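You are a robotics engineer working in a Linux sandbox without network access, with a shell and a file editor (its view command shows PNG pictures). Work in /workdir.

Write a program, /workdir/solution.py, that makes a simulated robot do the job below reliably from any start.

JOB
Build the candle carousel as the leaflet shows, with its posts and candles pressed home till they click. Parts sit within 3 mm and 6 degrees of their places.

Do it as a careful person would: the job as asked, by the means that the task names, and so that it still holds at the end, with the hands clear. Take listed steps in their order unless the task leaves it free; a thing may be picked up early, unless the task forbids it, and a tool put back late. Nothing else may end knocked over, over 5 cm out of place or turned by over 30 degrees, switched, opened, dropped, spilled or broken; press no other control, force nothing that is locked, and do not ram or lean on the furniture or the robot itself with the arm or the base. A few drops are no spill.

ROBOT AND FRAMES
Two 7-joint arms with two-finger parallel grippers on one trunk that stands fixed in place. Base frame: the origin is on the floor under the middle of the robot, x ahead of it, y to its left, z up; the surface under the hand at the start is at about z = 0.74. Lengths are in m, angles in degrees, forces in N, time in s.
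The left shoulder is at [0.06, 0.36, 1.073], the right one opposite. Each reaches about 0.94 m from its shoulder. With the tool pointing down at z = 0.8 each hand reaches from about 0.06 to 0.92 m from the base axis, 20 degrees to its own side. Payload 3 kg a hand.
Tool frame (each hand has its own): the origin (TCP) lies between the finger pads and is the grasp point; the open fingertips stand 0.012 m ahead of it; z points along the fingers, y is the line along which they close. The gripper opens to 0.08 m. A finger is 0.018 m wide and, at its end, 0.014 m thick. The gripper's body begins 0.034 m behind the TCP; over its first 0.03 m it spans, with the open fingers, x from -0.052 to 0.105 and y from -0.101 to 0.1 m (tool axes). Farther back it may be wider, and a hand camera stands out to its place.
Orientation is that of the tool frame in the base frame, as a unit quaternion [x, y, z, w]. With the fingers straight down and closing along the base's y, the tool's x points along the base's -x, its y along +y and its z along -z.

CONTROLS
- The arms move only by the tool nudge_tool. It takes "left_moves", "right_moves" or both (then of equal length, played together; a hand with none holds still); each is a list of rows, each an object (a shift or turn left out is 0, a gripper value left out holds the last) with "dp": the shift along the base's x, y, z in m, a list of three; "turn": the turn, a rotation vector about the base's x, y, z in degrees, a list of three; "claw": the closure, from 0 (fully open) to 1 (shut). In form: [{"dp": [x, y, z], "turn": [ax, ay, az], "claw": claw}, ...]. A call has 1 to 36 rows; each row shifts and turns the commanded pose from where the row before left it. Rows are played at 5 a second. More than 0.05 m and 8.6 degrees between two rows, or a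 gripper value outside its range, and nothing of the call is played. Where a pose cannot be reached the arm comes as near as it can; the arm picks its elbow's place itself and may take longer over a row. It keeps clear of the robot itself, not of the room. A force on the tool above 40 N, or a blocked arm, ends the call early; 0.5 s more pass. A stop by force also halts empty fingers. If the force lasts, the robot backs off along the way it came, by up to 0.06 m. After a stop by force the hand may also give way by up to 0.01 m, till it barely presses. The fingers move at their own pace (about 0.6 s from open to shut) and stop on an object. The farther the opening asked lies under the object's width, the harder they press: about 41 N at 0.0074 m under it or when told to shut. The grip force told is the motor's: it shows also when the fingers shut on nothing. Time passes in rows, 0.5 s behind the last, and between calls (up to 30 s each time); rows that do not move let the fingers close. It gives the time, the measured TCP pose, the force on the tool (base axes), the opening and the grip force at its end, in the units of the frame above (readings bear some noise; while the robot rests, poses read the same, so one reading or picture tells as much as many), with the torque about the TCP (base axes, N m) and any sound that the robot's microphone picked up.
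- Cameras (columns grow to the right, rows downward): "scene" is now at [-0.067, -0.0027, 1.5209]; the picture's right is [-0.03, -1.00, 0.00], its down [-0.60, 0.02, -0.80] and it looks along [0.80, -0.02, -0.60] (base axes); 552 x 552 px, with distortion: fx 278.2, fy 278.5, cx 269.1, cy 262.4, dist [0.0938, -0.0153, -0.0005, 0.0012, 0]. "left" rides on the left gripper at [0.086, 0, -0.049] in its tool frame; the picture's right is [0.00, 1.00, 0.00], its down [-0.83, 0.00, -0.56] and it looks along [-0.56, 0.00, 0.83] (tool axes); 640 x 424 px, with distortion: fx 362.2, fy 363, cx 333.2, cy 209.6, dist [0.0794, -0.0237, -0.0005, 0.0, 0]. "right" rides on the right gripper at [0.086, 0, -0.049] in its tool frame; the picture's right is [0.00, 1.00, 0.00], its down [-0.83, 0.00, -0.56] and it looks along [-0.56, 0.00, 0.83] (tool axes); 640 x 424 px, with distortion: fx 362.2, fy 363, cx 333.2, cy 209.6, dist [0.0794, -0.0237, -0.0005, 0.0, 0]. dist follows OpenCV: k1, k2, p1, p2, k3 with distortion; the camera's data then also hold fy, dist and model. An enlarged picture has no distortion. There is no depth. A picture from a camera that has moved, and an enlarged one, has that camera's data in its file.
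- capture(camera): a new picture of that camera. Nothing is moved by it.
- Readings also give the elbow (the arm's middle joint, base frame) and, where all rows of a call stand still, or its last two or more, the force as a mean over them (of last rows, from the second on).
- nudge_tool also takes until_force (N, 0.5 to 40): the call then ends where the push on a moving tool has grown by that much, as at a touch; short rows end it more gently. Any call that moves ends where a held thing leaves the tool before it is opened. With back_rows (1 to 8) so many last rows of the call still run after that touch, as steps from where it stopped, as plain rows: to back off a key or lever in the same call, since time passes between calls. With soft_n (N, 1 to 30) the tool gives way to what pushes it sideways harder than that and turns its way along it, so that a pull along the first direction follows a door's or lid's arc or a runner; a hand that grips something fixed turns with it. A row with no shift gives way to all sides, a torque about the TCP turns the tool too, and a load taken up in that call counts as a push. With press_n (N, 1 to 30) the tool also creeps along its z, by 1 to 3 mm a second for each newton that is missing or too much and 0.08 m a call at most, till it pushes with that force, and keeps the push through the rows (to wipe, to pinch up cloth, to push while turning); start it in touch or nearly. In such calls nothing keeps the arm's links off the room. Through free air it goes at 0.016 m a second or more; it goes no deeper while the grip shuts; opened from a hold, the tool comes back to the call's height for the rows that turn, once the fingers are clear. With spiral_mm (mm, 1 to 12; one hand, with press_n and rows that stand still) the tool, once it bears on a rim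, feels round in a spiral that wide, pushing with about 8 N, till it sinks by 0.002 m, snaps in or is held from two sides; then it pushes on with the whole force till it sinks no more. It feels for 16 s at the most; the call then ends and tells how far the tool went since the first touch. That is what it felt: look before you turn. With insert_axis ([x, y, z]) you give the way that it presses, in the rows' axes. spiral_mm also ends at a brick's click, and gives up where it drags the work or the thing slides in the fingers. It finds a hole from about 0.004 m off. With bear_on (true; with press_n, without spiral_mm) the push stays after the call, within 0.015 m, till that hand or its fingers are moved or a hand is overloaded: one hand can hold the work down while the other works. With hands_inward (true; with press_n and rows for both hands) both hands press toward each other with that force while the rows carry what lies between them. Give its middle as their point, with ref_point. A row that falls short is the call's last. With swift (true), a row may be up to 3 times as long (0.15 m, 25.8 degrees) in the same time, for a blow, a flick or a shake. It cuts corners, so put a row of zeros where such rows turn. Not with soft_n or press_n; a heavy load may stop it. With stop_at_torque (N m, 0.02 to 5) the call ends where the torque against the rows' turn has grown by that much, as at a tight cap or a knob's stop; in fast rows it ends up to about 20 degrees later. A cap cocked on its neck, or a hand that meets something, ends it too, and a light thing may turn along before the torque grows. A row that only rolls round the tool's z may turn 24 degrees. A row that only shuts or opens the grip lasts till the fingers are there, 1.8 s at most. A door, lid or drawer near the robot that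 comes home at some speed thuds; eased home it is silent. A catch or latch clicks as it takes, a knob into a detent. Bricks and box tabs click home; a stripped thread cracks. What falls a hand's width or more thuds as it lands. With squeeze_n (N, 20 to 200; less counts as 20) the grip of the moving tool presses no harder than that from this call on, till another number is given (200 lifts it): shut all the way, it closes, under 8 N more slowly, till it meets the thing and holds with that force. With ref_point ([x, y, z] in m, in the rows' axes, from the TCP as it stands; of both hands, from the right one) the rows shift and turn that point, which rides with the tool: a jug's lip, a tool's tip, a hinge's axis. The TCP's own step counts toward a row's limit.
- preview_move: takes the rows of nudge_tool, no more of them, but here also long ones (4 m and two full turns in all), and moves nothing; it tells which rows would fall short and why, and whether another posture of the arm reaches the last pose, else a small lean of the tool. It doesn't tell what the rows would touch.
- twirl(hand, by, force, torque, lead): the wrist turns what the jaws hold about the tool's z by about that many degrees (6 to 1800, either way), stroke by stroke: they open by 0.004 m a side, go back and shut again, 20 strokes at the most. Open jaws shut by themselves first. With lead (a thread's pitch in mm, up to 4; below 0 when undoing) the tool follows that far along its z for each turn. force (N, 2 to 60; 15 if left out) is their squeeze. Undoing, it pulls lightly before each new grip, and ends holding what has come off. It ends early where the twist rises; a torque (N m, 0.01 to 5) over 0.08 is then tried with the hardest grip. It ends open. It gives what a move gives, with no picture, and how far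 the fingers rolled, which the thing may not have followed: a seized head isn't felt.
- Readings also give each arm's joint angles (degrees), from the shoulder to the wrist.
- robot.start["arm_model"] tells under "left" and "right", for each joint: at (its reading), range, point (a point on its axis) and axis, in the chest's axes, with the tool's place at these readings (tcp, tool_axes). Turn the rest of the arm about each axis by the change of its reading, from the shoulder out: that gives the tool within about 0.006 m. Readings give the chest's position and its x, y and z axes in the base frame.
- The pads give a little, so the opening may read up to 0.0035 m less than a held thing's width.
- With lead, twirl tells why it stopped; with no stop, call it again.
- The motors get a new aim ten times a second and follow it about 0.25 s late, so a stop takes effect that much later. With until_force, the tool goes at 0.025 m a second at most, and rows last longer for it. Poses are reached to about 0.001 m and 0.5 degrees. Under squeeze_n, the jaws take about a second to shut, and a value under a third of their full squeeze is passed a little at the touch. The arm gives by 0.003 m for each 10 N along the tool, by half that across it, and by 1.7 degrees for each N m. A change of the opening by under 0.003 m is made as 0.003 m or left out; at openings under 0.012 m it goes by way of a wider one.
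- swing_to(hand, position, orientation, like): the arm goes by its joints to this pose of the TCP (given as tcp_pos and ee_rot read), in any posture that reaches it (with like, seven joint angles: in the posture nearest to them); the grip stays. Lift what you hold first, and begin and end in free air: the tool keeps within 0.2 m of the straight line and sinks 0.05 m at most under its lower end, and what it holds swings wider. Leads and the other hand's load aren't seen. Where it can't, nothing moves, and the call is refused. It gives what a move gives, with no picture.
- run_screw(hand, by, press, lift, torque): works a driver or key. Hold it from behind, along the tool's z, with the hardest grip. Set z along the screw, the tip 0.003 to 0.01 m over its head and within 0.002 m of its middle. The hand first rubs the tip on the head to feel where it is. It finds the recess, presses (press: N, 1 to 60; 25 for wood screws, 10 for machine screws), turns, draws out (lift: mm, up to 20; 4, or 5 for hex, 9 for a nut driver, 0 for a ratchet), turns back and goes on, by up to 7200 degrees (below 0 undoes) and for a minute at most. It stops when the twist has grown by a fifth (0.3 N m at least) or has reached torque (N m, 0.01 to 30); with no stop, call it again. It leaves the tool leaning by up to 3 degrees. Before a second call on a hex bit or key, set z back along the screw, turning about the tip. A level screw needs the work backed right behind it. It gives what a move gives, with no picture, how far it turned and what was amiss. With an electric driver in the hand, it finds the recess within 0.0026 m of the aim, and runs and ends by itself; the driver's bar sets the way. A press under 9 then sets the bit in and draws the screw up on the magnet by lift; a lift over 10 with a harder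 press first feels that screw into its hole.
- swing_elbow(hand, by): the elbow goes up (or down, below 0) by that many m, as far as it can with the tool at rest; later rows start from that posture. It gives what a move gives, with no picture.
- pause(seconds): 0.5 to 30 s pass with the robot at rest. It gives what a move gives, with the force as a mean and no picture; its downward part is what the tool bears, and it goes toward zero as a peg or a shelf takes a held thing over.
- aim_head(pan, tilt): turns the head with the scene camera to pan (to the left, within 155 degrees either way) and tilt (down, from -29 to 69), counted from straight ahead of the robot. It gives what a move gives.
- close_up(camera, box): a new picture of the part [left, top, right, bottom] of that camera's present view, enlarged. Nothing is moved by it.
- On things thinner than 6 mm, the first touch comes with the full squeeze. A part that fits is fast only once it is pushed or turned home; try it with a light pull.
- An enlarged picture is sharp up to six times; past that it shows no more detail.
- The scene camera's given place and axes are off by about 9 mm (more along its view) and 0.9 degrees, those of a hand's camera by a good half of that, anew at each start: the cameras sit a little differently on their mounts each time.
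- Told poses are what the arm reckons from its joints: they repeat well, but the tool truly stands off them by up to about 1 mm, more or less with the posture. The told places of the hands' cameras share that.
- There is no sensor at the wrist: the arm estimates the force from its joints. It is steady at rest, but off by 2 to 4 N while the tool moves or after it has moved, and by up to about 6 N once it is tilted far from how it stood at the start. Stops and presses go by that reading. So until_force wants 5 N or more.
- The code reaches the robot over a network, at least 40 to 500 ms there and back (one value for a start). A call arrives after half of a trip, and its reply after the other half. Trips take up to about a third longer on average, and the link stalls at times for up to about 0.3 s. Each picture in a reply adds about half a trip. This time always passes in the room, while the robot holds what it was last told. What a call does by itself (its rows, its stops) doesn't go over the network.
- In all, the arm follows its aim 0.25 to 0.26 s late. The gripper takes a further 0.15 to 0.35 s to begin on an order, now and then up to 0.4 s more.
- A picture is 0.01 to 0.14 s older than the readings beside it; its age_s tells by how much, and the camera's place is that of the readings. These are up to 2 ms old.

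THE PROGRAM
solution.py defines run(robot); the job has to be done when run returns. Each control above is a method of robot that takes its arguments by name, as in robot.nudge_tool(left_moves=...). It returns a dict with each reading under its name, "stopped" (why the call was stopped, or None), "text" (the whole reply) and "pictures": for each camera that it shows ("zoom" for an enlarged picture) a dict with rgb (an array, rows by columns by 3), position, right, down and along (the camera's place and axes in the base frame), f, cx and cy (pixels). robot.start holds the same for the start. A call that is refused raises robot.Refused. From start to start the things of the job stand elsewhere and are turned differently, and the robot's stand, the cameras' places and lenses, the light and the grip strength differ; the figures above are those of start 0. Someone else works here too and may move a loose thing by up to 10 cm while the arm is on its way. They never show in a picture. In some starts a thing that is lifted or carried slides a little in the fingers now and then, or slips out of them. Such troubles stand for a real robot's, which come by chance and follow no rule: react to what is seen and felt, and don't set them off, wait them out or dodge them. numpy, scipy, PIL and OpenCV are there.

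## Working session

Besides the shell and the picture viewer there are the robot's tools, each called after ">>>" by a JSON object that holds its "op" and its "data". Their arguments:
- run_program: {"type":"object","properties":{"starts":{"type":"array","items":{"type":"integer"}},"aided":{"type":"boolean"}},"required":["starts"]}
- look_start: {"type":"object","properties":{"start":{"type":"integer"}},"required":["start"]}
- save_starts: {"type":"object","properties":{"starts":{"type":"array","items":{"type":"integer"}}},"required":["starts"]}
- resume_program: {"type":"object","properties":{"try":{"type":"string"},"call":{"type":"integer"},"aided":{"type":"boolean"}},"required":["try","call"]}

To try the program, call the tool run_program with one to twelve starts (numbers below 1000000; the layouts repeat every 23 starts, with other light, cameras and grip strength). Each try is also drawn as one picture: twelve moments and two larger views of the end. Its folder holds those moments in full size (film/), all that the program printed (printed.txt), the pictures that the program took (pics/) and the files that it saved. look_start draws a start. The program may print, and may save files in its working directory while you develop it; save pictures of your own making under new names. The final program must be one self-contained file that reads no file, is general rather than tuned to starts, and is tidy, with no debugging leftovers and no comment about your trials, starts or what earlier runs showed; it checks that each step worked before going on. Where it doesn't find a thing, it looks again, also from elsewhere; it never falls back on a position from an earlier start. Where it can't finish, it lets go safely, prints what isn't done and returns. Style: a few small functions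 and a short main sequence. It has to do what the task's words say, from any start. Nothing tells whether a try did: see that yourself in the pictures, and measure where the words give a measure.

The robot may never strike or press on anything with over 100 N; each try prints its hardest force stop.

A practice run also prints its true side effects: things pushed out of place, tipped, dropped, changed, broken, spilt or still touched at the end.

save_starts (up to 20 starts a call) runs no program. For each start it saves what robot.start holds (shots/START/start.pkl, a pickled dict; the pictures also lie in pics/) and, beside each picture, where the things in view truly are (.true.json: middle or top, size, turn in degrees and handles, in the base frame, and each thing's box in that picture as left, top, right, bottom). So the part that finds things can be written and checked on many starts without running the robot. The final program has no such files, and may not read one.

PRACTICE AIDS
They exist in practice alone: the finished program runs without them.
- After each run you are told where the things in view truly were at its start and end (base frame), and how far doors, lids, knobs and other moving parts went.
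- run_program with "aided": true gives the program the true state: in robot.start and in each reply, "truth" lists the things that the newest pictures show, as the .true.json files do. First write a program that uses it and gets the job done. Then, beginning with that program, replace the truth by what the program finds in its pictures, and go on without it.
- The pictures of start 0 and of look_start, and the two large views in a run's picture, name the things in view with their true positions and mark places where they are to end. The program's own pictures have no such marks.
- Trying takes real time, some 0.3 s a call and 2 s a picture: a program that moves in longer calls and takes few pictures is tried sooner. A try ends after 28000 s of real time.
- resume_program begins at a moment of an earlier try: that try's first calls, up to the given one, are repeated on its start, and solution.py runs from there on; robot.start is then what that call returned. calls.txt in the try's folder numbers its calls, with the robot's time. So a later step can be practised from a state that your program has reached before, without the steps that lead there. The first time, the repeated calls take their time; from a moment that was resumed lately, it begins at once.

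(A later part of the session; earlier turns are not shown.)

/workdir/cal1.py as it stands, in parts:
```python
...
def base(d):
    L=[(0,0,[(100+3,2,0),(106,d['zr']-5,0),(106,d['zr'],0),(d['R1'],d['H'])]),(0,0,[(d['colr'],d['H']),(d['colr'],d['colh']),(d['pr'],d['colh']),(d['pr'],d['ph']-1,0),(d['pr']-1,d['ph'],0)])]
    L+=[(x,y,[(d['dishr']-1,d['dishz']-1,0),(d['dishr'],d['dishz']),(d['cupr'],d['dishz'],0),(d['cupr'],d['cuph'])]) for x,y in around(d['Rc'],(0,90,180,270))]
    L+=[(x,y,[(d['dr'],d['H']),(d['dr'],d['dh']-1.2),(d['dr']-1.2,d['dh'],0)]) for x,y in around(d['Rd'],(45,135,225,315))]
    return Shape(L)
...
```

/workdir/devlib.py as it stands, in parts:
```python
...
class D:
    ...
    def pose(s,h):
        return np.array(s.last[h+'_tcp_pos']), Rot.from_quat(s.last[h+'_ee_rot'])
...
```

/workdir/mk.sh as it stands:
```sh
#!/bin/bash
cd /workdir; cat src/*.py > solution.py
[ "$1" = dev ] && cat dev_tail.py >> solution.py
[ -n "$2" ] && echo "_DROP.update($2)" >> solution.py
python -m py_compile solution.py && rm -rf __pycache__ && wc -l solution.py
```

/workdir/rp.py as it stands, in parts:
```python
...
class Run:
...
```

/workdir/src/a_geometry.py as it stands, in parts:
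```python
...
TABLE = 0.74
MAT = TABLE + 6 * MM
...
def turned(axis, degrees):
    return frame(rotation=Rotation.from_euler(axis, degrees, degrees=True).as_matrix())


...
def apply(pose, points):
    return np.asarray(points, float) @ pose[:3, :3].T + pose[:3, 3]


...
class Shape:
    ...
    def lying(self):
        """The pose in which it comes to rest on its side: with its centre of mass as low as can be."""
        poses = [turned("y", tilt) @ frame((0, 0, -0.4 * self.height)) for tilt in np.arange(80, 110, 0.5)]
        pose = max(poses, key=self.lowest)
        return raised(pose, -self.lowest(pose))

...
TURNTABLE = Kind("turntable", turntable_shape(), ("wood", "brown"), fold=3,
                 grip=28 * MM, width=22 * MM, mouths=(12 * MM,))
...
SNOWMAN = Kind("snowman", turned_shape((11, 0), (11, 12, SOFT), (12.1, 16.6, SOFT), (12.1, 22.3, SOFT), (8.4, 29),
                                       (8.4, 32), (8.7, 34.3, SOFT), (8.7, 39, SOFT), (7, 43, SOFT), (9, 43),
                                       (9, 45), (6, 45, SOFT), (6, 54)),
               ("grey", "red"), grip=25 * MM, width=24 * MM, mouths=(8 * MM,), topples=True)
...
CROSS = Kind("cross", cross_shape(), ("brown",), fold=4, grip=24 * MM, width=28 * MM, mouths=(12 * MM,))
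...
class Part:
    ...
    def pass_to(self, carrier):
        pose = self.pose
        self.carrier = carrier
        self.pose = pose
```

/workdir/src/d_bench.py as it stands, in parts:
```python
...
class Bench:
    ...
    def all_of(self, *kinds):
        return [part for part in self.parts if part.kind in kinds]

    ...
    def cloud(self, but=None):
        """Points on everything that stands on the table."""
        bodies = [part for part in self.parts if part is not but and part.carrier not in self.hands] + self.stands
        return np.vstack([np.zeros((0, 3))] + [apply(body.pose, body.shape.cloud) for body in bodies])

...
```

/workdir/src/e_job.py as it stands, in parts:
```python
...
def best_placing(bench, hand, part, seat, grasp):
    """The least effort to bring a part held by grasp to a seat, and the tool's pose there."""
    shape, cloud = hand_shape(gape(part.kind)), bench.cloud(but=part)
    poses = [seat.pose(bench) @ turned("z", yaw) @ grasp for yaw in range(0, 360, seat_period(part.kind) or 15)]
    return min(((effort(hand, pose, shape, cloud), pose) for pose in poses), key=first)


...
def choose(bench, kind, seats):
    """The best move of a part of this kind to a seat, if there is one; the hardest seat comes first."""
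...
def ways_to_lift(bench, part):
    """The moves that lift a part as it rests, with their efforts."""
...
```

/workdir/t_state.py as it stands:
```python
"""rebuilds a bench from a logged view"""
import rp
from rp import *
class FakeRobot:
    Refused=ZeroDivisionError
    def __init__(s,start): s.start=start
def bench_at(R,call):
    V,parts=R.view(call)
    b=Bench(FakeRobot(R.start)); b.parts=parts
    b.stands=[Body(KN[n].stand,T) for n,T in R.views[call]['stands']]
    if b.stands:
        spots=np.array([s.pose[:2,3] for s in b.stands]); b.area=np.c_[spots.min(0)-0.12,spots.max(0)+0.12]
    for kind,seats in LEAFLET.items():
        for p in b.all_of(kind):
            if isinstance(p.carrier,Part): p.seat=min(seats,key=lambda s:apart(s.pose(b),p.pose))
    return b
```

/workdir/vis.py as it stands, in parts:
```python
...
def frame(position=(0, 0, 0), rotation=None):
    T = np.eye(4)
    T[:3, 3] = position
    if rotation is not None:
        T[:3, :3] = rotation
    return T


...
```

>>> {"op": "run_program", "data": {"starts": [15,13,22,17,12], "aided": true}}

```text
start 15: the program ran to its end; ended at 1002 s after 607 calls; force stops 0; side effects: none; picture: runs/041_start15/film.png
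truly, at the start (base frame, m): carousel base middle [0.687, 0.032, 0.758], turned 0.0 degrees; carousel turntable middle [0.679, 0.22, 0.761], turned -84.0 degrees; wooden snowman middle [0.564, 0.289, 0.773], turned -119.0 degrees; wooden fir middle [0.544, 0.371, 0.773], turned -52.0 degrees; wooden fir middle [0.518, 0.096, 0.75], turned -14.0 degrees; top cross middle [0.67, 0.362, 0.758], turned 97.0 degrees; brass spindle middle [0.531, 0.192, 0.821], turned -89.0 degrees; vane wheel middle [0.647, -0.267, 0.769], turned 78.0 degrees; turned post middle [0.766, 0.383, 0.804], turned -89.0 degrees; turned post middle [0.767, 0.323, 0.804], turned -89.0 degrees; turned post middle [0.768, 0.263, 0.804], turned -89.0 degrees; turned post middle [0.768, 0.203, 0.804], turned -89.0 degrees; slim candle middle [0.499, -0.172, 0.781], turned -85.0 degrees; slim candle middle [0.503, -0.232, 0.781], turned -85.0 degrees; slim candle middle [0.508, -0.291, 0.781], turned -85.0 degrees; slim candle middle [0.513, -0.351, 0.781], turned -85.0 degrees
truly, at the end (base frame, m): carousel base middle [0.601, 0.029, 0.758], turned 1.0 degrees; carousel turntable middle [0.602, 0.029, 0.779], turned -150.0 degrees; wooden snowman middle [0.586, 0.055, 0.797], turned 153.0 degrees; wooden fir middle [0.632, 0.029, 0.797], turned -22.0 degrees; wooden fir middle [0.586, 0.002, 0.797], turned -138.0 degrees; top cross middle [0.602, 0.029, 0.877], turned 91.0 degrees; brass spindle middle [0.602, 0.028, 0.851], turned -104.0 degrees; vane wheel middle [0.603, 0.028, 0.931], turned 106.0 degrees; turned post middle [0.555, -0.018, 0.819], turned -148.0 degrees; turned post middle [0.649, -0.017, 0.819], turned -103.0 degrees; turned post middle [0.554, 0.075, 0.819], turned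 -75.0 degrees; turned post middle [0.647, 0.076, 0.819], turned -90.0 degrees; slim candle middle [0.687, 0.03, 0.798], turned -145.0 degrees; slim candle middle [0.6, 0.115, 0.798], turned -100.0 degrees; slim candle middle [0.603, -0.057, 0.798], turned -129.0 degrees; slim candle middle [0.515, 0.028, 0.798], turned 155.0 degrees
The carousel is built.

start 13: the program ran to its end; ended at 865 s after 550 calls; force stops 0; side effects: none; picture: runs/041_start13/film.png
truly, at the start (base frame, m): carousel base middle [0.749, -0.037, 0.758], turned -98.0 degrees; carousel turntable middle [0.665, 0.158, 0.761], turned -90.0 degrees; wooden snowman middle [0.602, 0.282, 0.773], turned -122.0 degrees; wooden fir middle [0.755, 0.192, 0.773], turned -123.0 degrees; wooden fir middle [0.576, 0.085, 0.767], turned -165.0 degrees; top cross middle [0.709, 0.329, 0.758], turned 162.0 degrees; brass spindle middle [0.578, 0.142, 0.821], turned -90.0 degrees; vane wheel middle [0.713, -0.362, 0.769], turned 176.0 degrees; turned post middle [0.815, 0.33, 0.804], turned -90.0 degrees; turned post middle [0.815, 0.27, 0.804], turned -90.0 degrees; turned post middle [0.815, 0.21, 0.804], turned -90.0 degrees; turned post middle [0.815, 0.15, 0.804], turned -90.0 degrees; slim candle middle [0.558, -0.22, 0.781], turned -93.0 degrees; slim candle middle [0.556, -0.28, 0.781], turned -93.0 degrees; slim candle middle [0.553, -0.34, 0.781], turned -93.0 degrees; slim candle middle [0.55, -0.4, 0.781], turned -93.0 degrees
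truly, at the end (base frame, m): carousel base middle [0.609, -0.047, 0.758], turned -98.0 degrees; carousel turntable middle [0.609, -0.048, 0.779], turned -70.0 degrees; wooden snowman middle [0.633, -0.068, 0.797], turned -134.0 degrees; wooden fir middle [0.58, -0.058, 0.797], turned 63.0 degrees; wooden fir middle [0.615, -0.017, 0.797], turned 141.0 degrees; top cross middle [0.61, -0.047, 0.877], turned 172.0 degrees; vane wheel middle [0.609, -0.047, 0.931], turned -143.0 degrees; turned post middle [0.649, -0.1, 0.819], turned -98.0 degrees; turned post middle [0.557, -0.087, 0.819], turned 173.0 degrees; turned post middle [0.662, -0.007, 0.819], turned -113.0 degrees; turned post middle [0.569, 0.005, 0.819], turned 155.0 degrees; slim candle middle [0.621, 0.038, 0.798], turned -146.0 degrees; slim candle middle [0.598, -0.133, 0.798], turned -132.0 degrees; slim candle middle [0.695, -0.059, 0.798], turned -41.0 degrees; slim candle middle [0.524, -0.036, 0.798], turned 155.0 degrees
The carousel is built.

start 22: the program ran to its end; ended at 972 s after 619 calls; force stops 0; side effects: none; picture: runs/041_start22/film.png
truly, at the start (base frame, m): carousel base middle [0.732, -0.025, 0.758], turned -176.0 degrees; carousel turntable middle [0.615, 0.158, 0.761], turned -90.0 degrees; wooden snowman middle [0.595, 0.232, 0.773], turned 16.0 degrees; wooden fir middle [0.522, 0.04, 0.75], turned -171.0 degrees; wooden fir middle [0.714, 0.211, 0.773], turned 125.0 degrees; top cross middle [0.627, 0.343, 0.758], turned 139.0 degrees; brass spindle middle [0.528, 0.142, 0.821], turned -90.0 degrees; vane wheel middle [0.691, -0.308, 0.769], turned -2.0 degrees; turned post middle [0.765, 0.33, 0.804], turned -90.0 degrees; turned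 post middle [0.765, 0.27, 0.804], turned -90.0 degrees; turned post middle [0.765, 0.21, 0.804], turned -90.0 degrees; turned post middle [0.765, 0.15, 0.804], turned -90.0 degrees; slim candle middle [0.505, -0.232, 0.781], turned -90.0 degrees; slim candle middle [0.505, -0.292, 0.781], turned -90.0 degrees; slim candle middle [0.505, -0.352, 0.781], turned -90.0 degrees; slim candle middle [0.505, -0.412, 0.781], turned -90.0 degrees
truly, at the end (base frame, m): carousel base middle [0.599, -0.049, 0.758], turned -176.0 degrees; carousel turntable middle [0.599, -0.049, 0.779], turned -56.0 degrees; wooden snowman middle [0.597, -0.018, 0.797], turned -70.0 degrees; wooden fir middle [0.574, -0.067, 0.797], turned -37.0 degrees; wooden fir middle [0.627, -0.063, 0.797], turned 98.0 degrees; top cross middle [0.599, -0.049, 0.877], turned 94.0 degrees; vane wheel middle [0.599, -0.049, 0.931], turned 19.0 degrees; turned post middle [0.649, -0.093, 0.819], turned -87.0 degrees; turned post middle [0.555, -0.099, 0.819], turned -162.0 degrees; turned post middle [0.55, -0.005, 0.819], turned -133.0 degrees; turned post middle [0.643, 0.0, 0.819], turned -88.0 degrees; slim candle middle [0.513, -0.054, 0.798], turned -9.0 degrees; slim candle middle [0.594, 0.037, 0.798], turned -86.0 degrees; slim candle middle [0.605, -0.135, 0.798], turned -99.0 degrees
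The carousel is built.

start 17: the program ran to its end; ended at 836 s after 538 calls; force stops 0; side effects: none; picture: runs/041_start17/film.png
truly, at the start (base frame, m): carousel base middle [0.714, 0.009, 0.758], turned -87.0 degrees; carousel turntable middle [0.732, 0.191, 0.761], turned -76.0 degrees; wooden snowman middle [0.586, 0.382, 0.773], turned -180.0 degrees; wooden fir middle [0.627, 0.184, 0.773], turned -81.0 degrees; wooden fir middle [0.577, 0.235, 0.773], turned -22.0 degrees; top cross middle [0.71, 0.362, 0.758], turned -40.0 degrees; brass spindle middle [0.578, 0.192, 0.821], turned -90.0 degrees; vane wheel middle [0.731, -0.299, 0.769], turned -88.0 degrees; turned post middle [0.815, 0.38, 0.804], turned -90.0 degrees; turned post middle [0.815, 0.32, 0.804], turned -90.0 degrees; turned post middle [0.815, 0.26, 0.804], turned -90.0 degrees; turned post middle [0.815, 0.2, 0.804], turned -90.0 degrees; slim candle middle [0.553, -0.199, 0.781], turned -88.0 degrees; slim candle middle [0.555, -0.259, 0.781], turned -88.0 degrees; slim candle middle [0.556, -0.319, 0.781], turned -88.0 degrees; slim candle middle [0.558, -0.379, 0.781], turned -88.0 degrees
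truly, at the end (base frame, m): carousel base middle [0.61, 0.008, 0.758], turned -87.0 degrees; carousel turntable middle [0.61, 0.009, 0.779], turned -147.0 degrees; wooden snowman middle [0.594, 0.034, 0.797], turned 137.0 degrees; wooden fir middle [0.641, 0.01, 0.797], turned -18.0 degrees; wooden fir middle [0.596, -0.019, 0.797], turned 176.0 degrees; top cross middle [0.611, 0.009, 0.877], turned -87.0 degrees; brass spindle middle [0.61, 0.009, 0.851], turned -117.0 degrees; vane wheel middle [0.61, 0.009, 0.931], turned -72.0 degrees; turned post middle [0.561, 0.053, 0.819], turned -24.0 degrees; turned post middle [0.566, -0.041, 0.819], turned -162.0 degrees; turned post middle [0.659, -0.036, 0.819], turned -72.0 degrees; turned post middle [0.654, 0.057, 0.819], turned 167.0 degrees; slim candle middle [0.696, 0.013, 0.798], turned 120.0 degrees; slim candle middle [0.606, 0.094, 0.798], turned -99.0 degrees; slim candle middle [0.614, -0.077, 0.798], turned -117.0 degrees; slim candle middle [0.524, 0.004, 0.798], turned 153.0 degrees
Setback: the left hand was stopped on its way.
The carousel is built.

start 12: the program ran to its end; ended at 1285 s after 700 calls; force stops 0; side effects: none; picture: runs/041_start12/film.png
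truly, at the start (base frame, m): carousel base middle [0.748, 0.017, 0.758], turned 89.0 degrees; carousel turntable middle [0.778, 0.209, 0.761], turned -3.0 degrees; wooden snowman middle [0.615, 0.39, 0.773], turned -90.0 degrees; wooden fir middle [0.635, 0.306, 0.773], turned 103.0 degrees; wooden fir middle [0.68, 0.242, 0.773], turned 114.0 degrees; top cross middle [0.753, 0.35, 0.758], turned 111.0 degrees; brass spindle middle [0.628, 0.192, 0.821], turned -90.0 degrees; vane wheel middle [0.811, -0.217, 0.769], turned -85.0 degrees; turned post middle [0.865, 0.38, 0.804], turned -90.0 degrees; turned post middle [0.865, 0.32, 0.804], turned -90.0 degrees; turned post middle [0.865, 0.26, 0.804], turned -90.0 degrees; turned post middle [0.865, 0.2, 0.804], turned -90.0 degrees; slim candle middle [0.615, -0.17, 0.781], turned -90.0 degrees; slim candle middle [0.615, -0.23, 0.781], turned -90.0 degrees; slim candle middle [0.615, -0.29, 0.781], turned -90.0 degrees; slim candle middle [0.615, -0.35, 0.781], turned -90.0 degrees
truly, at the end (base frame, m): carousel base middle [0.664, 0.017, 0.758], turned 89.0 degrees; carousel turntable middle [0.665, 0.016, 0.779], turned -78.0 degrees; wooden snowman middle [0.674, 0.046, 0.797], turned -105.0 degrees; wooden fir middle [0.635, 0.01, 0.797], turned 176.0 degrees; wooden fir middle [0.686, -0.006, 0.797], turned 167.0 degrees; top cross middle [0.665, 0.016, 0.877], turned 89.0 degrees; brass spindle middle [0.665, 0.016, 0.851], turned -106.0 degrees; vane wheel middle [0.664, 0.017, 0.931], turned -61.0 degrees; turned post middle [0.617, -0.029, 0.819], turned -163.0 degrees; turned post middle [0.71, -0.031, 0.819], turned -104.0 degrees; turned post middle [0.619, 0.064, 0.819], turned -178.0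 degrees; turned post middle [0.712, 0.063, 0.819], turned 177.0 degrees; slim candle middle [0.75, 0.015, 0.798], turned 33.0 degrees; slim candle middle [0.666, 0.103, 0.798], turned -123.0 degrees; slim candle middle [0.663, -0.069, 0.798], turned -102.0 degrees; slim candle middle [0.578, 0.018, 0.798], turned 166.0 degrees
Setback: the left hand was stopped on its way.
Setback: the snowman slipped out.
The carousel is built.
```

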